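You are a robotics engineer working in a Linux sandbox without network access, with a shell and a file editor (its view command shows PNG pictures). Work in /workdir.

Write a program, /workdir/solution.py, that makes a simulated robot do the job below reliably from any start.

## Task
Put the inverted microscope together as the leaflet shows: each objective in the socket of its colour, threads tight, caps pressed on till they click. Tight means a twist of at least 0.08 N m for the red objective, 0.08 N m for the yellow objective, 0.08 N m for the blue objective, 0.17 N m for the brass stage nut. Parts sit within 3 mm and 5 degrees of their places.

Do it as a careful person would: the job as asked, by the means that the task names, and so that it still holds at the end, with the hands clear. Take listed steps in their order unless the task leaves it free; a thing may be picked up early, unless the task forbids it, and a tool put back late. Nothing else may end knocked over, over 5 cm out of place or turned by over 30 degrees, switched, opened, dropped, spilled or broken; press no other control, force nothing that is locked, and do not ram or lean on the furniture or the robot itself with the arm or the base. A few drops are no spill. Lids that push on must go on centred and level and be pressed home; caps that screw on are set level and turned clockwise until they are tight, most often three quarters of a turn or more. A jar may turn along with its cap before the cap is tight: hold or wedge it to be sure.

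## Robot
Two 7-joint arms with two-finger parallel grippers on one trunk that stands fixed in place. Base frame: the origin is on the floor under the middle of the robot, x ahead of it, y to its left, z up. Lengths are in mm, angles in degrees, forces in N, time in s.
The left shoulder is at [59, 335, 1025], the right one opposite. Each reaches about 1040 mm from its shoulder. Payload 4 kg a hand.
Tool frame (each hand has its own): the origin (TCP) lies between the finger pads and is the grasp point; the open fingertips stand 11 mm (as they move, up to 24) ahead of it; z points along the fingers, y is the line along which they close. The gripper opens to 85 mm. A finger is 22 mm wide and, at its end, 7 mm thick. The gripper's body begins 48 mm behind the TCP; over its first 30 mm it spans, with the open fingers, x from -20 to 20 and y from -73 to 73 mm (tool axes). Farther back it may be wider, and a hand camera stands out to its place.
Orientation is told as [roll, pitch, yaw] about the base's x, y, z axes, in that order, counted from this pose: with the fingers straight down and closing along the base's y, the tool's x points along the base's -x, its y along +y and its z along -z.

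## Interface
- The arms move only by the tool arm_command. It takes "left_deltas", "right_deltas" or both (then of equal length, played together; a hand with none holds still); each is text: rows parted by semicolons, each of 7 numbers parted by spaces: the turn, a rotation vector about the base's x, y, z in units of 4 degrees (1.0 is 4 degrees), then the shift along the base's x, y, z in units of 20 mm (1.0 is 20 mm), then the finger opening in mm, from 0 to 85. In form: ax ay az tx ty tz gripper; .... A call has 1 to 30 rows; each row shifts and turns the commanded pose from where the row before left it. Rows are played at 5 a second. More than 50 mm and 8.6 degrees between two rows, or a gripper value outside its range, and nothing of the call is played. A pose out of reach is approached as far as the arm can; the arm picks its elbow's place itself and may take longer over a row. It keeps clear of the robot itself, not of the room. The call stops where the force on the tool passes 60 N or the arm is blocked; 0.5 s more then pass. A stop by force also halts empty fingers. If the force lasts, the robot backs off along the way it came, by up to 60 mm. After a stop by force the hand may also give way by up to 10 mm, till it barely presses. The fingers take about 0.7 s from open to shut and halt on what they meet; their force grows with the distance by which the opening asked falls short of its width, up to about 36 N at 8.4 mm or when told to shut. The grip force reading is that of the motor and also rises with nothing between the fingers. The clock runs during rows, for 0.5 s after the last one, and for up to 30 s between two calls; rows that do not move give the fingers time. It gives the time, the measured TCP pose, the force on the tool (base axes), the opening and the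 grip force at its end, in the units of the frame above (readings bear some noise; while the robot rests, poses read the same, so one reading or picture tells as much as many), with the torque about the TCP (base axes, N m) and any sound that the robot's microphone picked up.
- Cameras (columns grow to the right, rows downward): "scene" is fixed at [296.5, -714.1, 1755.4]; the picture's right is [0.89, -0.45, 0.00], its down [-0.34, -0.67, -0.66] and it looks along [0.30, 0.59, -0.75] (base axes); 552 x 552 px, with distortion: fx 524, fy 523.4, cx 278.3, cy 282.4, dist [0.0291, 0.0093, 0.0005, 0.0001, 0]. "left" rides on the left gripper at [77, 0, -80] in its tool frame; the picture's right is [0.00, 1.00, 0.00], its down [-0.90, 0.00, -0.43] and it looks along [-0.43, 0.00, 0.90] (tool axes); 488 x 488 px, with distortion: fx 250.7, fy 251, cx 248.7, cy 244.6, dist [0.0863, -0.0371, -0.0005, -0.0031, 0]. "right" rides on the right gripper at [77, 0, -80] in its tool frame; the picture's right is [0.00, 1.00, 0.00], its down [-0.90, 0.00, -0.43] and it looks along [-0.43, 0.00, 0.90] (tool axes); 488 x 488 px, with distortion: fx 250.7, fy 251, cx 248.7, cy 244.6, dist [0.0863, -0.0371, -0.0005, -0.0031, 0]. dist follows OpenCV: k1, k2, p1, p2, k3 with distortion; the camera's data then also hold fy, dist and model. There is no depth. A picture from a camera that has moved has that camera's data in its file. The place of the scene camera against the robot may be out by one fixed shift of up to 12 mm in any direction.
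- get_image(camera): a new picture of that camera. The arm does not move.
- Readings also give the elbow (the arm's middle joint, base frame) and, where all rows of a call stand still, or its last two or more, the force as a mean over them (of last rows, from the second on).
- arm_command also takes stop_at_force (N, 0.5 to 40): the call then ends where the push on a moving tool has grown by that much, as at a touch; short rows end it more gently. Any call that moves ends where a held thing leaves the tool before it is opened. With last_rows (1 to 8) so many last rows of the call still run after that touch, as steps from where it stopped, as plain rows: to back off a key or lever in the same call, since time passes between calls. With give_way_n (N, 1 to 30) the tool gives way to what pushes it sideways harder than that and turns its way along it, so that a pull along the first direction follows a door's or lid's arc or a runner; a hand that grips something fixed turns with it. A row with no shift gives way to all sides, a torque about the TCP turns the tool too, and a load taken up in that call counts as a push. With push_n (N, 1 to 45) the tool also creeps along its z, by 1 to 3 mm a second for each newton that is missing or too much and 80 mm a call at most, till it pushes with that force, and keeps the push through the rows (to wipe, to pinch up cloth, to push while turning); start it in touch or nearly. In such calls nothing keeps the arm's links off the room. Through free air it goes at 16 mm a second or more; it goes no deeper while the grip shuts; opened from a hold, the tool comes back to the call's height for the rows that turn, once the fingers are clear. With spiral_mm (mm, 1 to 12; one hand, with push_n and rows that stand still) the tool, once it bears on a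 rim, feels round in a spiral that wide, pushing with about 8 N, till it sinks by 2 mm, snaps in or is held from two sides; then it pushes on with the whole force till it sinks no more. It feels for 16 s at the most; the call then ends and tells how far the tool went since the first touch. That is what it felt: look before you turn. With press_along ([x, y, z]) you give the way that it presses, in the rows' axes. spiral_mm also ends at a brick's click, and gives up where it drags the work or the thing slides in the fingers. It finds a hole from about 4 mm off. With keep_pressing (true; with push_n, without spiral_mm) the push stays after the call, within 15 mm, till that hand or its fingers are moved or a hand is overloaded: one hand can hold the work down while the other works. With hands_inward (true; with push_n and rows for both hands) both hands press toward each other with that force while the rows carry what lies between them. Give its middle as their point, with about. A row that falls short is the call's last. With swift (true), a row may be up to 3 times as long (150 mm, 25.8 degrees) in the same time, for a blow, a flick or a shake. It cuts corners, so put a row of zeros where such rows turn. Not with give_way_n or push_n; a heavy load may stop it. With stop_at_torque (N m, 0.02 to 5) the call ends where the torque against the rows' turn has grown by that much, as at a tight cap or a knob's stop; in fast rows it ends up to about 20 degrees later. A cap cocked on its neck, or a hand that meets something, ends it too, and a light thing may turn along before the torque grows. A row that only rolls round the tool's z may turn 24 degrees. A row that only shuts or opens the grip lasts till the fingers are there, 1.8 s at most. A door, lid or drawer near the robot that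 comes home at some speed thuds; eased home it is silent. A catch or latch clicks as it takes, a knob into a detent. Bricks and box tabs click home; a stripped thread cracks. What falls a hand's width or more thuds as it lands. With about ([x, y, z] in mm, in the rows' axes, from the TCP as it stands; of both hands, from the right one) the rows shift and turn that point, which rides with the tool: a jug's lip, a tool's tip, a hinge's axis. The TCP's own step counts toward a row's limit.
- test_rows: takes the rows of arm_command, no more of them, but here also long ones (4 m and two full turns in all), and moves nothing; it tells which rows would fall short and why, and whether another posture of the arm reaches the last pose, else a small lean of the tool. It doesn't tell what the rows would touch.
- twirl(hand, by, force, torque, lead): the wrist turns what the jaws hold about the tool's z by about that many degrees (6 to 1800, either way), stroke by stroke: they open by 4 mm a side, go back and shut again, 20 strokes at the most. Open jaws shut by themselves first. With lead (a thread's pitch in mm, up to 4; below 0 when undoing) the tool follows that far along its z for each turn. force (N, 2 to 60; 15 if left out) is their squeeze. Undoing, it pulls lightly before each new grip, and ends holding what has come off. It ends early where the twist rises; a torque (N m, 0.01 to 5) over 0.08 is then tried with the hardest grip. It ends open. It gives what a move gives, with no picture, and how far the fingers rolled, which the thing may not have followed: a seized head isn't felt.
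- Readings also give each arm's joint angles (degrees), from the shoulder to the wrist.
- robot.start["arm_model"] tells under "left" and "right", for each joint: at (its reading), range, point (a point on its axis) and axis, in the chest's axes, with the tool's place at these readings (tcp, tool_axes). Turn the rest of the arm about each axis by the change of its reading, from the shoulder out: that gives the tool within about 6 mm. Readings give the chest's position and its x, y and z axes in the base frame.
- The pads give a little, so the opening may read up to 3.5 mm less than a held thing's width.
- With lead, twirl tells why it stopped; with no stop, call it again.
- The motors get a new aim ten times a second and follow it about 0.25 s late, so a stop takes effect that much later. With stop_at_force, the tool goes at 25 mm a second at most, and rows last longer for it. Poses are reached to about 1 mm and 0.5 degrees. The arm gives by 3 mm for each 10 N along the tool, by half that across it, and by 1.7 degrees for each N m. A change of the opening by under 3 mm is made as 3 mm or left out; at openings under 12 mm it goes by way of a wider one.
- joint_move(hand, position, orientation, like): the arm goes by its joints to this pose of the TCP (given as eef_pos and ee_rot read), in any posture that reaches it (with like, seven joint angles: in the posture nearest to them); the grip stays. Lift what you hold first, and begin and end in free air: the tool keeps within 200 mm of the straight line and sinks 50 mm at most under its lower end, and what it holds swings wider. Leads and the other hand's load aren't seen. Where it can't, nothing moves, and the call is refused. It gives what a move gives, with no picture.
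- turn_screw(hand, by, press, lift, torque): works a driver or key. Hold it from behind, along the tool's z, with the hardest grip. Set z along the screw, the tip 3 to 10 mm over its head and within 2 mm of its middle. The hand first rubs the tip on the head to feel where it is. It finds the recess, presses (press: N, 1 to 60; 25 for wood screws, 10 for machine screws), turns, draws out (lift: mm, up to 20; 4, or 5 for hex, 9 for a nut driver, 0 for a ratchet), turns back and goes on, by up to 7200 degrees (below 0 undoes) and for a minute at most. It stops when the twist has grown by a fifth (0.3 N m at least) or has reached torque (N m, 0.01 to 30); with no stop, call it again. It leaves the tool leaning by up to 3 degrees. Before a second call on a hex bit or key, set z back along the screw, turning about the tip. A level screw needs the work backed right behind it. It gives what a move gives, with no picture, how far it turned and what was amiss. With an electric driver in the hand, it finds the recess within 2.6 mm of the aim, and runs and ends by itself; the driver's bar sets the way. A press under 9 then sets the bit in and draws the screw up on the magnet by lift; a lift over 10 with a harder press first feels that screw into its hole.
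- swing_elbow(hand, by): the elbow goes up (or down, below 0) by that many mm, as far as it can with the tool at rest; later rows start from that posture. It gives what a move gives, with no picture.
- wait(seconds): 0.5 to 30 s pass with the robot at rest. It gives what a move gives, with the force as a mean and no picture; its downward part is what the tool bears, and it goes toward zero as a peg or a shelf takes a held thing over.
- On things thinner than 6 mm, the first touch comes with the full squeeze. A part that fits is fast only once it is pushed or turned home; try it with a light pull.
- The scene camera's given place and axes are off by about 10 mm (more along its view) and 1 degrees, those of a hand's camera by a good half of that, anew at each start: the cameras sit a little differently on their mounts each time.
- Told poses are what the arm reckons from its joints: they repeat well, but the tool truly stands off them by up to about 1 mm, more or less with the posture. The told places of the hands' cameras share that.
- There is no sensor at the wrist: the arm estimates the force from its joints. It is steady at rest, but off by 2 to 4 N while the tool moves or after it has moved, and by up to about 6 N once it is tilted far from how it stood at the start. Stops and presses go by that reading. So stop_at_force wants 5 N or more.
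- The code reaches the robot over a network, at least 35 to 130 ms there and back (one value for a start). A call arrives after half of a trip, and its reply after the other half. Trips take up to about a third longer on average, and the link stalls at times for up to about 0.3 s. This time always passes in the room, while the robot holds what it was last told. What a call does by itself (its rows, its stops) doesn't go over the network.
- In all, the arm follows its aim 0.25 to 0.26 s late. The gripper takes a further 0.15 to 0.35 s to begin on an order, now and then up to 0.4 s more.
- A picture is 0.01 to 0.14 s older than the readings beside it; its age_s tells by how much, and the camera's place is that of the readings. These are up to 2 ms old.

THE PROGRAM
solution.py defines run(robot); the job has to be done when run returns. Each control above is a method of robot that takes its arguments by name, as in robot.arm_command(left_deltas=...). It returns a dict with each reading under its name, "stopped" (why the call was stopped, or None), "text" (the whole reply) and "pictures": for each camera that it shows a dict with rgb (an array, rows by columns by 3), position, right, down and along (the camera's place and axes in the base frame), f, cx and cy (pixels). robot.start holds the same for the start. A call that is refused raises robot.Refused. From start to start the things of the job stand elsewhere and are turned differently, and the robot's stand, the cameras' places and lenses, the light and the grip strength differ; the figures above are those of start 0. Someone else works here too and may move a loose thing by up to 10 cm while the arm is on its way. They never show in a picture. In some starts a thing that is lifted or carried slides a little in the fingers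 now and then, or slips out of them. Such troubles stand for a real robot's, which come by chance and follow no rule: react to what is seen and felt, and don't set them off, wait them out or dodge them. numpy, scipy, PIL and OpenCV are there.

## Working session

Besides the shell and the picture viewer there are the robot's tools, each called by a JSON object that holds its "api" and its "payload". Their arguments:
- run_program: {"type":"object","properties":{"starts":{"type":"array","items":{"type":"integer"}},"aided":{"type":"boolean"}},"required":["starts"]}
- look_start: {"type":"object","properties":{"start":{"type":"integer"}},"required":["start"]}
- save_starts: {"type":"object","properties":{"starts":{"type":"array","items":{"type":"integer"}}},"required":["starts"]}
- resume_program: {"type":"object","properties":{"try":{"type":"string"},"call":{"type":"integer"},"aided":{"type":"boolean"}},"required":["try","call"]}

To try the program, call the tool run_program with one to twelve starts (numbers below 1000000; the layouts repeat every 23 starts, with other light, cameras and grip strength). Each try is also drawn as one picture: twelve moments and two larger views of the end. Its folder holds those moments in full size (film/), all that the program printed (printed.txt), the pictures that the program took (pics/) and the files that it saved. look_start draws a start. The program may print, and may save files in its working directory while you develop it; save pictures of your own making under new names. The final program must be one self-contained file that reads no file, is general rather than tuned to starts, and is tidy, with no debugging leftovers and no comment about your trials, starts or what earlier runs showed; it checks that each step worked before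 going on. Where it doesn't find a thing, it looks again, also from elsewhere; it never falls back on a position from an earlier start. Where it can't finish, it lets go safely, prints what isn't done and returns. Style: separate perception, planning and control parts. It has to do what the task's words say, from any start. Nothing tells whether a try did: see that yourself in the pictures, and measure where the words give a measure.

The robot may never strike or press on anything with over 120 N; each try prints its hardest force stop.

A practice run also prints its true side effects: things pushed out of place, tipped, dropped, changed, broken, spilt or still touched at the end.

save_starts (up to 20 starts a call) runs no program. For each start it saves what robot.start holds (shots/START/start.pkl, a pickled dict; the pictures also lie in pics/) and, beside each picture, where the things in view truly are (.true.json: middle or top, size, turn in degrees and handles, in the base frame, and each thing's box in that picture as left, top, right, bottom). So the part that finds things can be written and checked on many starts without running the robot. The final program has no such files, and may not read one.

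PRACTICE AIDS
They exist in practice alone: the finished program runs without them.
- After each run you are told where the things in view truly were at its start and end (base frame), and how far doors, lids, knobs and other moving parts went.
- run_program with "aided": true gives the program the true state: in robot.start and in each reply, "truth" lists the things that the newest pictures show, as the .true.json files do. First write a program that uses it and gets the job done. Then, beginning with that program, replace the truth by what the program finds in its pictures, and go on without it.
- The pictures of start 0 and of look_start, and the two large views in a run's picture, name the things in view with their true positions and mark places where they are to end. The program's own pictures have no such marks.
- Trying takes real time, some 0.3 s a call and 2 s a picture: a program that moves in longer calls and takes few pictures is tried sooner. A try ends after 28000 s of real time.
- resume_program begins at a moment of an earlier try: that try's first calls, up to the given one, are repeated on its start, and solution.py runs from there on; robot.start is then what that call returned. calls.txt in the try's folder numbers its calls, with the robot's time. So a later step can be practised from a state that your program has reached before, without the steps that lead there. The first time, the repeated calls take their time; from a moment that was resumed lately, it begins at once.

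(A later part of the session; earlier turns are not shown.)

{"api": "run_program", "payload": {"starts": [3,4,5,6,7,9,13,14,18,19], "aided": true}}

```text
start 3: the program ran to its end; ended at 309 s after 143 calls; force stops 0; side effects: none; picture: runs/016_start3/film.png
truly, at the start (base frame, mm): stage plate middle [682.0, 298.0, 925.0], turned -102.0 degrees; blue dish ring middle [753.0, 444.0, 908.0], turned -118.0 degrees; pink culture dish middle [793.0, 186.0, 906.0], turned -89.0 degrees; binocular head middle [543.0, -159.0, 941.0], turned -115.0 degrees; eyepiece middle [641.0, -304.0, 926.0], turned -117.0 degrees; eyepiece middle [575.0, -300.0, 926.0], turned -80.0 degrees; lamp pillar middle [726.0, -153.0, 994.0], turned -109.0 degrees; condenser middle [725.0, -292.0, 928.0], turned -125.0 degrees; green filter middle [577.0, -436.0, 906.0], turned -76.0 degrees; red objective middle [572.0, 323.0, 923.0], turned -104.0 degrees; yellow objective middle [560.0, 274.0, 927.0], turned -104.0 degrees; blue objective middle [583.0, 371.0, 931.0], turned -104.0 degrees; black socket stopper middle [548.0, 225.0, 916.0], turned -104.0 degrees; brass stage nut middle [692.0, 489.0, 908.0], turned -89.0 degrees; brass stage nut middle [565.0, 465.0, 908.0], turned -127.0 degrees; grey eyecup middle [499.0, -322.0, 908.0], turned -80.0 degrees
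truly, at the end (base frame, mm): stage plate middle [682.0, 298.0, 925.0], turned -102.0 degrees; blue dish ring middle [753.0, 444.0, 908.0], turned -118.0 degrees; pink culture dish middle [793.0, 186.0, 906.0], turned -89.0 degrees; binocular head middle [543.0, -159.0, 941.0], turned -115.0 degrees; eyepiece middle [641.0, -304.0, 926.0], turned -117.0 degrees; eyepiece middle [575.0, -300.0, 926.0], turned -80.0 degrees; lamp pillar middle [726.0, -153.0, 994.0], turned -109.0 degrees; condenser middle [725.0, -292.0, 928.0], turned -125.0 degrees; green filter middle [577.0, -436.0, 906.0], turned -76.0 degrees; red objective middle [572.0, 322.0, 923.0], turned -104.0 degrees; yellow objective middle [560.0, 274.0, 927.0], turned -104.0 degrees; blue objective middle [583.0, 371.0, 931.0], turned -104.0 degrees; black socket stopper middle [633.0, 38.0, 982.0], turned -124.0 degrees; brass stage nut middle [692.0, 489.0, 908.0], turned -89.0 degrees; brass stage nut middle [565.0, 465.0, 908.0], turned -127.0 degrees; grey eyecup middle [499.0, -322.0, 908.0], turned -80.0 degrees
black socket stopper: it does not sit in its place
black socket stopper: no grasp takes it to its place
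black socket stopper: no grasp takes it to its place
black socket stopper: no grasp takes it to its place
black socket stopper: no grasp takes it to its place
Giving up: the black socket stopper could not be put in its place
Not done: black socket stopper, red objective, yellow objective, blue objective, stage plate, brass stage nut, brass stage nut, blue dish ring, pink culture dish, binocular head, eyepiece, eyepiece, red cap, grey eyecup, grey eyecup, lamp pillar, condenser, green filter, lamp house

start 4: the program ran to its end; ended at 430 s after 188 calls; force stops 0; side effects: none; picture: runs/016_start4/film.png
truly, at the start (base frame, mm): stage plate middle [615.0, 359.0, 925.0], turned -95.0 degrees; blue dish ring middle [604.0, 593.0, 908.0], turned -45.0 degrees; pink culture dish middle [713.0, 502.0, 906.0], turned -103.0 degrees; binocular head middle [557.0, -54.0, 941.0], turned -87.0 degrees; eyepiece middle [677.0, -135.0, 926.0], turned -45.0 degrees; eyepiece middle [690.0, -205.0, 926.0], turned -98.0 degrees; lamp pillar middle [704.0, -27.0, 994.0], turned -77.0 degrees; condenser middle [784.0, -116.0, 928.0], turned -70.0 degrees; green filter middle [619.0, -298.0, 906.0], turned -53.0 degrees; red objective middle [484.0, 373.0, 923.0], turned -80.0 degrees; yellow objective middle [492.0, 324.0, 927.0], turned -80.0 degrees; blue objective middle [475.0, 422.0, 931.0], turned -80.0 degrees; black socket stopper middle [501.0, 275.0, 916.0], turned -80.0 degrees; brass stage nut middle [482.0, 599.0, 908.0], turned -108.0 degrees; brass stage nut middle [479.0, 533.0, 908.0], turned -76.0 degrees; grey eyecup middle [561.0, -221.0, 908.0], turned -69.0 degrees
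truly, at the end (base frame, mm): stage plate middle [615.0, 359.0, 925.0], turned -95.0 degrees; blue dish ring middle [604.0, 593.0, 908.0], turned -45.0 degrees; pink culture dish middle [713.0, 502.0, 906.0], turned -103.0 degrees; binocular head middle [557.0, -54.0, 941.0], turned -87.0 degrees; eyepiece middle [690.0, -205.0, 926.0], turned -98.0 degrees; lamp pillar middle [704.0, -27.0, 994.0], turned -77.0 degrees; condenser middle [784.0, -116.0, 928.0], turned -70.0 degrees; green filter middle [619.0, -298.0, 906.0], turned -53.0 degrees; red objective middle [642.0, 189.0, 989.0], turned -46.0 degrees; yellow objective middle [476.0, 331.0, 923.0], turned -149.0 degrees; blue objective middle [475.0, 422.0, 931.0], turned -80.0 degrees; black socket stopper middle [612.0, 153.0, 982.0], turned -70.0 degrees; brass stage nut middle [482.0, 599.0, 908.0], turned -108.0 degrees; brass stage nut middle [479.0, 533.0, 908.0], turned -76.0 degrees; grey eyecup middle [561.0, -221.0, 908.0], turned -69.0 degrees; grey eyecup middle [545.0, -329.0, 908.0], turned -83.0 degrees
yellow objective: the left arm was stopped: stopped in row 7 (left hand): the held thing left the tool; the commanded pose is now the measured one
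yellow objective: it is nowhere to be seen
yellow objective: it is nowhere to be seen
yellow objective: it is nowhere to be seen
yellow objective: it is nowhere to be seen
Giving up: the yellow objective could not be put in its place
Not done: yellow objective, blue objective, stage plate, brass stage nut, brass stage nut, blue dish ring, pink culture dish, binocular head, eyepiece, eyepiece, red cap, grey eyecup, grey eyecup, lamp pillar, condenser, green filter, lamp house

start 5: the program ran to its end; ended at 306 s after 151 calls; force stops 0; side effects: none; picture: runs/016_start5/film.png
truly, at the start (base frame, mm): stage plate middle [596.0, 350.0, 925.0], turned -84.0 degrees; blue dish ring middle [683.0, 567.0, 908.0], turned -71.0 degrees; pink culture dish middle [707.0, 388.0, 906.0], turned -66.0 degrees; binocular head middle [585.0, -47.0, 941.0], turned -89.0 degrees; eyepiece middle [692.0, -200.0, 926.0], turned -77.0 degrees; eyepiece middle [637.0, -212.0, 926.0], turned -65.0 degrees; lamp pillar middle [729.0, -21.0, 994.0], turned -74.0 degrees; condenser middle [714.0, -123.0, 928.0], turned -99.0 degrees; green filter middle [676.0, -318.0, 906.0], turned -100.0 degrees; red objective middle [486.0, 357.0, 923.0], turned -85.0 degrees; yellow objective middle [490.0, 307.0, 927.0], turned -85.0 degrees; blue objective middle [481.0, 406.0, 931.0], turned -85.0 degrees; black socket stopper middle [494.0, 257.0, 916.0], turned -85.0 degrees; brass stage nut middle [461.0, 572.0, 908.0], turned -89.0 degrees; brass stage nut middle [585.0, 571.0, 908.0], turned -77.0 degrees; grey eyecup middle [575.0, -220.0, 908.0], turned -79.0 degrees
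truly, at the end (base frame, mm): stage plate middle [596.0, 350.0, 925.0], turned -84.0 degrees; blue dish ring middle [683.0, 567.0, 908.0], turned -71.0 degrees; pink culture dish middle [707.0, 388.0, 906.0], turned -66.0 degrees; binocular head middle [585.0, -47.0, 941.0], turned -89.0 degrees; eyepiece middle [692.0, -200.0, 926.0], turned -77.0 degrees; eyepiece middle [637.0, -212.0, 926.0], turned -65.0 degrees; lamp pillar middle [729.0, -21.0, 994.0], turned -74.0 degrees; condenser middle [714.0, -123.0, 928.0], turned -99.0 degrees; green filter middle [676.0, -318.0, 906.0], turned -100.0 degrees; red objective middle [486.0, 357.0, 923.0], turned -85.0 degrees; yellow objective middle [490.0, 307.0, 927.0], turned -85.0 degrees; blue objective middle [481.0, 406.0, 931.0], turned -85.0 degrees; black socket stopper middle [612.0, 155.0, 982.0], turned -75.0 degrees; brass stage nut middle [461.0, 572.0, 908.0], turned -89.0 degrees; brass stage nut middle [585.0, 571.0, 908.0], turned -77.0 degrees; grey eyecup middle [575.0, -220.0, 908.0], turned -79.0 degrees
black socket stopper: it does not sit in its place
black socket stopper: it is nowhere to be seen
black socket stopper: it is nowhere to be seen
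black socket stopper: it is nowhere to be seen
black socket stopper: it is nowhere to be seen
Giving up: the black socket stopper could not be put in its place
Not done: black socket stopper, red objective, yellow objective, blue objective, stage plate, brass stage nut, brass stage nut, blue dish ring, pink culture dish, binocular head, eyepiece, eyepiece, red cap, grey eyecup, grey eyecup, lamp pillar, condenser, green filter, lamp house

start 6: the program ran to its end; ended at 313 s after 141 calls; force stops 0; side effects: none; picture: runs/016_start6/film.png
truly, at the start (base frame, mm): stage plate middle [596.0, 386.0, 925.0], turned -86.0 degrees; blue dish ring middle [585.0, 561.0, 908.0], turned -60.0 degrees; pink culture dish middle [684.0, 527.0, 906.0], turned -73.0 degrees; binocular head middle [530.0, -29.0, 941.0], turned -83.0 degrees; eyepiece middle [599.0, -125.0, 926.0], turned -104.0 degrees; eyepiece middle [598.0, -203.0, 926.0], turned -102.0 degrees; lamp pillar middle [697.0, -34.0, 994.0], turned -80.0 degrees; condenser middle [746.0, -127.0, 928.0], turned -116.0 degrees; green filter middle [644.0, -308.0, 906.0], turned -83.0 degrees; red objective middle [488.0, 397.0, 923.0], turned -80.0 degrees; yellow objective middle [497.0, 348.0, 927.0], turned -80.0 degrees; blue objective middle [480.0, 447.0, 931.0], turned -80.0 degrees; black socket stopper middle [506.0, 299.0, 916.0], turned -80.0 degrees; brass stage nut middle [565.0, 645.0, 908.0], turned -58.0 degrees; brass stage nut middle [462.0, 562.0, 908.0], turned -96.0 degrees; grey eyecup middle [521.0, -210.0, 908.0], turned -69.0 degrees
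truly, at the end (base frame, mm): stage plate middle [596.0, 386.0, 925.0], turned -86.0 degrees; blue dish ring middle [585.0, 561.0, 908.0], turned -60.0 degrees; pink culture dish middle [684.0, 527.0, 906.0], turned -73.0 degrees; binocular head middle [530.0, -29.0, 941.0], turned -83.0 degrees; eyepiece middle [599.0, -125.0, 926.0], turned -104.0 degrees; eyepiece middle [598.0, -203.0, 926.0], turned -102.0 degrees; lamp pillar middle [697.0, -34.0, 994.0], turned -80.0 degrees; condenser middle [746.0, -127.0, 928.0], turned -116.0 degrees; green filter middle [644.0, -308.0, 906.0], turned -83.0 degrees; red objective middle [488.0, 397.0, 923.0], turned -80.0 degrees; yellow objective middle [497.0, 348.0, 927.0], turned -80.0 degrees; blue objective middle [480.0, 447.0, 931.0], turned -80.0 degrees; black socket stopper middle [600.0, 166.0, 982.0], turned -70.0 degrees; brass stage nut middle [565.0, 645.0, 908.0], turned -58.0 degrees; brass stage nut middle [462.0, 562.0, 908.0], turned -96.0 degrees; grey eyecup middle [521.0, -210.0, 908.0], turned -69.0 degrees
black socket stopper: it does not sit in its place
black socket stopper: no grasp takes it to its place
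black socket stopper: no grasp takes it to its place
black socket stopper: no grasp takes it to its place
black socket stopper: no grasp takes it to its place
Giving up: the black socket stopper could not be put in its place
Not done: black socket stopper, red objective, yellow objective, blue objective, stage plate, brass stage nut, brass stage nut, blue dish ring, pink culture dish, binocular head, eyepiece, eyepiece, red cap, grey eyecup, grey eyecup, lamp pillar, condenser, green filter, lamp house

start 7: the program ran to its end; ended at 330 s after 167 calls; force stops 0; side effects: none; picture: runs/016_start7/film.png
truly, at the start (base frame, mm): stage plate middle [631.0, 387.0, 925.0], turned -88.0 degrees; blue dish ring middle [733.0, 556.0, 908.0], turned -117.0 degrees; pink culture dish middle [722.0, 479.0, 906.0], turned -78.0 degrees; binocular head middle [555.0, -26.0, 941.0], turned -113.0 degrees; eyepiece middle [625.0, -135.0, 926.0], turned -81.0 degrees; eyepiece middle [626.0, -209.0, 926.0], turned -96.0 degrees; lamp pillar middle [718.0, -42.0, 994.0], turned -83.0 degrees; condenser middle [758.0, -146.0, 928.0], turned -95.0 degrees; green filter middle [667.0, -290.0, 906.0], turned -123.0 degrees; red objective middle [518.0, 357.0, 923.0], turned -98.0 degrees; yellow objective middle [512.0, 307.0, 927.0], turned -98.0 degrees; blue objective middle [525.0, 406.0, 931.0], turned -98.0 degrees; black socket stopper middle [505.0, 258.0, 916.0], turned -98.0 degrees; brass stage nut middle [452.0, 559.0, 908.0], turned -77.0 degrees; brass stage nut middle [573.0, 538.0, 908.0], turned -96.0 degrees; grey eyecup middle [554.0, -236.0, 908.0], turned -81.0 degrees
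truly, at the end (base frame, mm): stage plate middle [631.0, 387.0, 925.0], turned -88.0 degrees; blue dish ring middle [733.0, 556.0, 908.0], turned -117.0 degrees; pink culture dish middle [722.0, 479.0, 906.0], turned -78.0 degrees; binocular head middle [555.0, -26.0, 941.0], turned -113.0 degrees; eyepiece middle [625.0, -135.0, 926.0], turned -81.0 degrees; eyepiece middle [626.0, -209.0, 926.0], turned -96.0 degrees; lamp pillar middle [718.0, -42.0, 994.0], turned -83.0 degrees; condenser middle [758.0, -146.0, 928.0], turned -95.0 degrees; green filter middle [667.0, -290.0, 906.0], turned -123.0 degrees; red objective middle [518.0, 357.0, 923.0], turned -98.0 degrees; yellow objective middle [512.0, 307.0, 927.0], turned -98.0 degrees; blue objective middle [525.0, 406.0, 931.0], turned -98.0 degrees; black socket stopper middle [609.0, 143.0, 984.0], turned -78.0 degrees; brass stage nut middle [452.0, 559.0, 908.0], turned -77.0 degrees; brass stage nut middle [573.0, 538.0, 908.0], turned -96.0 degrees; grey eyecup middle [554.0, -236.0, 908.0], turned -81.0 degrees
black socket stopper: it does not click
black socket stopper: it is nowhere to be seen
black socket stopper: it is nowhere to be seen
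black socket stopper: it is nowhere to be seen
black socket stopper: it is nowhere to be seen
Giving up: the black socket stopper could not be put in its place
Not done: black socket stopper, red objective, yellow objective, blue objective, stage plate, brass stage nut, brass stage nut, blue dish ring, pink culture dish, binocular head, eyepiece, eyepiece, red cap, grey eyecup, grey eyecup, lamp pillar, condenser, green filter, lamp house

start 9: the program ran to its end; ended at 319 s after 150 calls; force stops 0; side effects: none; picture: runs/016_start9/film.png
truly, at the start (base frame, mm): stage plate middle [665.0, 333.0, 925.0], turned -77.0 degrees; blue dish ring middle [718.0, 524.0, 908.0], turned -106.0 degrees; pink culture dish middle [800.0, 386.0, 906.0], turned -104.0 degrees; binocular head middle [623.0, -84.0, 941.0], turned -94.0 degrees; eyepiece middle [642.0, -199.0, 926.0], turned -83.0 degrees; eyepiece middle [650.0, -261.0, 926.0], turned -91.0 degrees; lamp pillar middle [821.0, -92.0, 994.0], turned -75.0 degrees; condenser middle [715.0, -200.0, 928.0], turned -88.0 degrees; green filter middle [625.0, -314.0, 906.0], turned -78.0 degrees; red objective middle [542.0, 358.0, 923.0], turned -85.0 degrees; yellow objective middle [547.0, 308.0, 927.0], turned -85.0 degrees; blue objective middle [538.0, 408.0, 931.0], turned -85.0 degrees; black socket stopper middle [551.0, 258.0, 916.0], turned -85.0 degrees; brass stage nut middle [542.0, 484.0, 908.0], turned -94.0 degrees; brass stage nut middle [646.0, 545.0, 908.0], turned -75.0 degrees; grey eyecup middle [570.0, -245.0, 908.0], turned -75.0 degrees
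truly, at the end (base frame, mm): stage plate middle [665.0, 333.0, 925.0], turned -77.0 degrees; blue dish ring middle [718.0, 524.0, 908.0], turned -106.0 degrees; pink culture dish middle [800.0, 386.0, 906.0], turned -104.0 degrees; binocular head middle [623.0, -84.0, 941.0], turned -94.0 degrees; eyepiece middle [642.0, -199.0, 926.0], turned -83.0 degrees; eyepiece middle [650.0, -261.0, 926.0], turned -91.0 degrees; lamp pillar middle [821.0, -92.0, 994.0], turned -75.0 degrees; condenser middle [715.0, -200.0, 928.0], turned -88.0 degrees; green filter middle [625.0, -314.0, 906.0], turned -78.0 degrees; red objective middle [543.0, 358.0, 923.0], turned -85.0 degrees; yellow objective middle [547.0, 308.0, 927.0], turned -85.0 degrees; blue objective middle [538.0, 408.0, 931.0], turned -85.0 degrees; black socket stopper middle [653.0, 119.0, 982.0], turned -86.0 degrees; brass stage nut middle [542.0, 484.0, 908.0], turned -94.0 degrees; brass stage nut middle [646.0, 545.0, 908.0], turned -75.0 degrees; grey eyecup middle [570.0, -245.0, 908.0], turned -75.0 degrees
black socket stopper: it does not sit in its place
black socket stopper: no grasp takes it to its place
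black socket stopper: it is nowhere to be seen
black socket stopper: it is nowhere to be seen
black socket stopper: no grasp takes it to its place
Giving up: the black socket stopper could not be put in its place
Not done: black socket stopper, red objective, yellow objective, blue objective, stage plate, brass stage nut, brass stage nut, blue dish ring, pink culture dish, binocular head, eyepiece, eyepiece, red cap, grey eyecup, grey eyecup, lamp pillar, condenser, green filter, lamp house

start 13: the program ran to its end; ended at 1835 s after 757 calls; force stops 0; side effects: none; picture: runs/016_start13/film.png
truly, at the start (base frame, mm): stage plate middle [555.0, 466.0, 925.0], turned -77.0 degrees; blue dish ring middle [501.0, 644.0, 908.0], turned -98.0 degrees; pink culture dish middle [647.0, 497.0, 906.0], turned -91.0 degrees; binocular head middle [608.0, 29.0, 941.0], turned -98.0 degrees; eyepiece middle [513.0, -2.0, 926.0], turned -63.0 degrees; eyepiece middle [631.0, -154.0, 926.0], turned -50.0 degrees; lamp pillar middle [786.0, 81.0, 994.0], turned -61.0 degrees; condenser middle [688.0, -69.0, 928.0], turned -45.0 degrees; green filter middle [643.0, -210.0, 906.0], turned -66.0 degrees; red objective middle [409.0, 434.0, 923.0], turned -77.0 degrees; yellow objective middle [421.0, 386.0, 927.0], turned -77.0 degrees; blue objective middle [398.0, 483.0, 931.0], turned -77.0 degrees; black socket stopper middle [432.0, 337.0, 916.0], turned -77.0 degrees; brass stage nut middle [397.0, 645.0, 908.0], turned -61.0 degrees; brass stage nut middle [396.0, 551.0, 908.0], turned -60.0 degrees; grey eyecup middle [599.0, -102.0, 908.0], turned -72.0 degrees
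truly, at the end (base frame, mm): stage plate middle [642.0, 234.0, 1039.0], turned -77.0 degrees; blue dish ring middle [641.0, 234.0, 1039.0], turned -138.0 degrees; pink culture dish middle [641.0, 234.0, 1049.0], turned -111.0 degrees; binocular head middle [491.0, 200.0, 1037.0], turned -77.0 degrees; eyepiece middle [464.0, 161.0, 1071.0], turned 49.0 degrees; eyepiece middle [449.0, 222.0, 1071.0], turned -39.0 degrees; lamp pillar middle [786.0, 81.0, 994.0], turned -61.0 degrees; condenser middle [688.0, -69.0, 928.0], turned -45.0 degrees; green filter middle [643.0, -210.0, 906.0], turned -66.0 degrees; red objective middle [603.0, 259.0, 989.0], turned -41.0 degrees; blue objective middle [618.0, 195.0, 997.0], turned -77.0 degrees; black socket stopper middle [578.0, 220.0, 982.0], turned -68.0 degrees; brass stage nut middle [627.0, 303.0, 1044.0], turned -112.0 degrees; brass stage nut middle [658.0, 166.0, 1044.0], turned -97.0 degrees; grey eyecup middle [432.0, 218.0, 1092.0], turned -57.0 degrees; grey eyecup middle [446.0, 157.0, 1092.0], turned -67.0 degrees
brass stage nut: the fingers did not close on it
grey eyecup: it does not go in
grey eyecup: the right arm fell short of its aim
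grey eyecup: it does not click
grey eyecup: it is no longer where it was
grey eyecup: it is no longer where it was
Giving up: the grey eyecup could not be put in its place
Not done: grey eyecup, lamp pillar, condenser, green filter, lamp house

start 14: the program ran to its end; ended at 322 s after 142 calls; force stops 0; side effects: none; picture: runs/016_start14/film.png
truly, at the start (base frame, mm): stage plate middle [714.0, -115.0, 925.0], turned -123.0 degrees; blue dish ring middle [888.0, -28.0, 908.0], turned -128.0 degrees; pink culture dish middle [817.0, -170.0, 906.0], turned -123.0 degrees; binocular head middle [393.0, -386.0, 941.0], turned -115.0 degrees; eyepiece middle [357.0, -506.0, 926.0], turned -132.0 degrees; eyepiece middle [322.0, -552.0, 926.0], turned -142.0 degrees; lamp pillar middle [583.0, -546.0, 994.0], turned -93.0 degrees; condenser middle [437.0, -585.0, 928.0], turned -99.0 degrees; green filter middle [321.0, -688.0, 906.0], turned -115.0 degrees; red objective middle [613.0, -59.0, 923.0], turned -134.0 degrees; yellow objective middle [578.0, -95.0, 927.0], turned -134.0 degrees; blue objective middle [648.0, -24.0, 931.0], turned -134.0 degrees; black socket stopper middle [543.0, -131.0, 916.0], turned -134.0 degrees; brass stage nut middle [662.0, 46.0, 908.0], turned -150.0 degrees; brass stage nut middle [703.0, 25.0, 908.0], turned -125.0 degrees; grey eyecup middle [285.0, -600.0, 908.0], turned -103.0 degrees
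truly, at the end (base frame, mm): stage plate middle [714.0, -115.0, 925.0], turned -123.0 degrees; blue dish ring middle [888.0, -28.0, 908.0], turned -128.0 degrees; pink culture dish middle [817.0, -170.0, 906.0], turned -123.0 degrees; binocular head middle [393.0, -386.0, 941.0], turned -115.0 degrees; eyepiece middle [357.0, -506.0, 926.0], turned -132.0 degrees; eyepiece middle [322.0, -552.0, 926.0], turned -142.0 degrees; lamp pillar middle [583.0, -546.0, 994.0], turned -93.0 degrees; condenser middle [437.0, -585.0, 928.0], turned -99.0 degrees; green filter middle [321.0, -688.0, 906.0], turned -115.0 degrees; red objective middle [613.0, -60.0, 923.0], turned -134.0 degrees; yellow objective middle [578.0, -95.0, 927.0], turned -134.0 degrees; blue objective middle [648.0, -24.0, 931.0], turned -134.0 degrees; black socket stopper middle [565.0, -289.0, 982.0], turned -175.0 degrees; brass stage nut middle [662.0, 46.0, 908.0], turned -150.0 degrees; brass stage nut middle [703.0, 25.0, 908.0], turned -125.0 degrees; grey eyecup middle [285.0, -600.0, 908.0], turned -103.0 degrees
black socket stopper: it does not sit in its place
black socket stopper: no grasp takes it to its place
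black socket stopper: no grasp takes it to its place
black socket stopper: no grasp takes it to its place
black socket stopper: no grasp takes it to its place
Giving up: the black socket stopper could not be put in its place
Not done: black socket stopper, red objective, yellow objective, blue objective, stage plate, brass stage nut, brass stage nut, blue dish ring, pink culture dish, binocular head, eyepiece, eyepiece, red cap, grey eyecup, grey eyecup, lamp pillar, condenser, green filter, lamp house

start 18: the program ran to its end; ended at 325 s after 150 calls; force stops 0; side effects: none; picture: runs/016_start18/film.png
truly, at the start (base frame, mm): stage plate middle [604.0, 345.0, 925.0], turned -85.0 degrees; blue dish ring middle [679.0, 514.0, 908.0], turned -82.0 degrees; pink culture dish middle [724.0, 367.0, 906.0], turned -67.0 degrees; binocular head middle [527.0, -14.0, 941.0], turned -85.0 degrees; eyepiece middle [607.0, -172.0, 926.0], turned -95.0 degrees; eyepiece middle [602.0, -103.0, 926.0], turned -117.0 degrees; lamp pillar middle [747.0, -51.0, 994.0], turned -66.0 degrees; condenser middle [669.0, -170.0, 928.0], turned -84.0 degrees; green filter middle [593.0, -289.0, 906.0], turned -83.0 degrees; red objective middle [498.0, 425.0, 923.0], turned -87.0 degrees; yellow objective middle [501.0, 375.0, 927.0], turned -87.0 degrees; blue objective middle [495.0, 475.0, 931.0], turned -87.0 degrees; black socket stopper middle [504.0, 325.0, 916.0], turned -87.0 degrees; brass stage nut middle [489.0, 576.0, 908.0], turned -120.0 degrees; brass stage nut middle [565.0, 549.0, 908.0], turned -84.0 degrees; grey eyecup middle [516.0, -221.0, 908.0], turned -99.0 degrees
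truly, at the end (base frame, mm): stage plate middle [604.0, 345.0, 925.0], turned -85.0 degrees; blue dish ring middle [679.0, 514.0, 908.0], turned -82.0 degrees; pink culture dish middle [724.0, 367.0, 906.0], turned -67.0 degrees; binocular head middle [527.0, -14.0, 941.0], turned -85.0 degrees; eyepiece middle [607.0, -172.0, 926.0], turned -95.0 degrees; eyepiece middle [602.0, -103.0, 926.0], turned -117.0 degrees; lamp pillar middle [747.0, -51.0, 994.0], turned -66.0 degrees; condenser middle [669.0, -170.0, 928.0], turned -84.0 degrees; green filter middle [593.0, -289.0, 906.0], turned -83.0 degrees; red objective middle [498.0, 425.0, 923.0], turned -87.0 degrees; yellow objective middle [501.0, 375.0, 927.0], turned -87.0 degrees; blue objective middle [495.0, 475.0, 931.0], turned -87.0 degrees; black socket stopper middle [610.0, 140.0, 982.0], turned -77.0 degrees; brass stage nut middle [489.0, 576.0, 908.0], turned -120.0 degrees; brass stage nut middle [565.0, 549.0, 908.0], turned -84.0 degrees; grey eyecup middle [516.0, -221.0, 908.0], turned -99.0 degrees
black socket stopper: it does not sit in its place
black socket stopper: no grasp takes it to its place
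black socket stopper: no grasp takes it to its place
black socket stopper: no grasp takes it to its place
black socket stopper: no grasp takes it to its place
Giving up: the black socket stopper could not be put in its place
Not done: black socket stopper, red objective, yellow objective, blue objective, stage plate, brass stage nut, brass stage nut, blue dish ring, pink culture dish, binocular head, eyepiece, eyepiece, red cap, grey eyecup, grey eyecup, lamp pillar, condenser, green filter, lamp house

start 19: the program ran to its end; ended at 323 s after 152 calls; force stops 0; side effects: none; picture: runs/016_start19/film.png
truly, at the start (base frame, mm): stage plate middle [609.0, 355.0, 925.0], turned -81.0 degrees; blue dish ring middle [708.0, 577.0, 908.0], turned -91.0 degrees; pink culture dish middle [720.0, 450.0, 906.0], turned -96.0 degrees; binocular head middle [649.0, -17.0, 941.0], turned -120.0 degrees; eyepiece middle [532.0, -103.0, 926.0], turned -84.0 degrees; eyepiece middle [615.0, -147.0, 926.0], turned -100.0 degrees; lamp pillar middle [819.0, -30.0, 994.0], turned -54.0 degrees; condenser middle [695.0, -163.0, 928.0], turned -89.0 degrees; green filter middle [706.0, -262.0, 906.0], turned -80.0 degrees; red objective middle [480.0, 428.0, 923.0], turned -84.0 degrees; yellow objective middle [485.0, 378.0, 927.0], turned -84.0 degrees; blue objective middle [475.0, 477.0, 931.0], turned -84.0 degrees; black socket stopper middle [490.0, 328.0, 916.0], turned -84.0 degrees; brass stage nut middle [592.0, 507.0, 908.0], turned -64.0 degrees; brass stage nut middle [599.0, 591.0, 908.0], turned -66.0 degrees; grey eyecup middle [597.0, -250.0, 908.0], turned -98.0 degrees
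truly, at the end (base frame, mm): stage plate middle [609.0, 355.0, 925.0], turned -81.0 degrees; blue dish ring middle [708.0, 577.0, 908.0], turned -91.0 degrees; pink culture dish middle [720.0, 450.0, 906.0], turned -96.0 degrees; binocular head middle [649.0, -17.0, 941.0], turned -120.0 degrees; eyepiece middle [532.0, -103.0, 926.0], turned -84.0 degrees; eyepiece middle [615.0, -147.0, 926.0], turned -100.0 degrees; lamp pillar middle [819.0, -30.0, 994.0], turned -54.0 degrees; condenser middle [695.0, -163.0, 928.0], turned -89.0 degrees; green filter middle [706.0, -262.0, 906.0], turned -80.0 degrees; red objective middle [480.0, 428.0, 923.0], turned -84.0 degrees; yellow objective middle [485.0, 378.0, 927.0], turned -84.0 degrees; blue objective middle [475.0, 477.0, 931.0], turned -84.0 degrees; black socket stopper middle [615.0, 148.0, 982.0], turned -75.0 degrees; brass stage nut middle [592.0, 507.0, 908.0], turned -64.0 degrees; brass stage nut middle [599.0, 591.0, 908.0], turned -66.0 degrees; grey eyecup middle [597.0, -250.0, 908.0], turned -98.0 degrees
black socket stopper: it does not sit in its place
black socket stopper: it is nowhere to be seen
black socket stopper: it is nowhere to be seen
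black socket stopper: it is nowhere to be seen
black socket stopper: it is nowhere to be seen
Giving up: the black socket stopper could not be put in its place
Not done: black socket stopper, red objective, yellow objective, blue objective, stage plate, brass stage nut, brass stage nut, blue dish ring, pink culture dish, binocular head, eyepiece, eyepiece, red cap, grey eyecup, grey eyecup, lamp pillar, condenser, green filter, lamp house
```

```bash
cd /workdir && wc -l src/* && cat dev/mk.sh && ls dev runs
```

```text
  116 src/0_head.py
  282 src/1_models.py
  268 src/2_perception.py
  188 src/3_planning.py
  194 src/4_control.py
  275 src/5_job.py
 1323 total
#!/bin/bash
# usage: mk.sh [final] | mk.sh [run part_index|- [python lines]]
cd /workdir; cat src/*.py dev/hook.py > dev/sol.py
if [ "$1" = final ]; then cat src/*.py | grep -v '^ *note(' > solution.py; exit; fi
cp dev/sol.py solution.py
if [ -n "$1" ] && [ "$1" != - ]; then python - $1 $2 <<'P' >> solution.py
import sys,pickle,glob,base64,zlib
k=sys.argv[2];k=('call',int(k[1:])) if k[0]=='c' else int(k)
f=glob.glob('runs/%s*/all.pkl'%sys.argv[1])[0];d=pickle.load(open(f,'rb'))[1][k]
print('RESUME = pickle.loads(__import__("zlib").decompress(__import__("base64").b64decode(%r)))'%base64.b64encode(zlib.compress(pickle.dumps(d))))
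print(f,'resume at call',d['n'],file=sys.stderr)
P
fi
echo "$3" >> solution.py; ls -la solution.py
dev:
c1.py
c2.py
c3.py
c4.py
e.py
e1.py
e2.py
e3.py
e4.py
ed.py
fit0.py
hook.py
layouts.pkl
m004.pkl
m004b.pkl
m004c.pkl
mk.sh
sol.py
t1.py
t10.py
t11.py
t2.py
t3.py
t4.py
t5.py
t6.py
t7.py
t8.py
t9.py
util.py
vz.py
xlib.py

runs:
002_start1
003_start0
004_start0
005_start0
006_start0
007_start0
008_start1
009_start1
010_start1
011_start1
011_start2
012_start0
012_start1
012_start2
013_start0
013_start2
014_start0
015_start0
016_start13
016_start14
016_start18
016_start19
016_start3
016_start4
016_start5
016_start6
016_start7
016_start9
```

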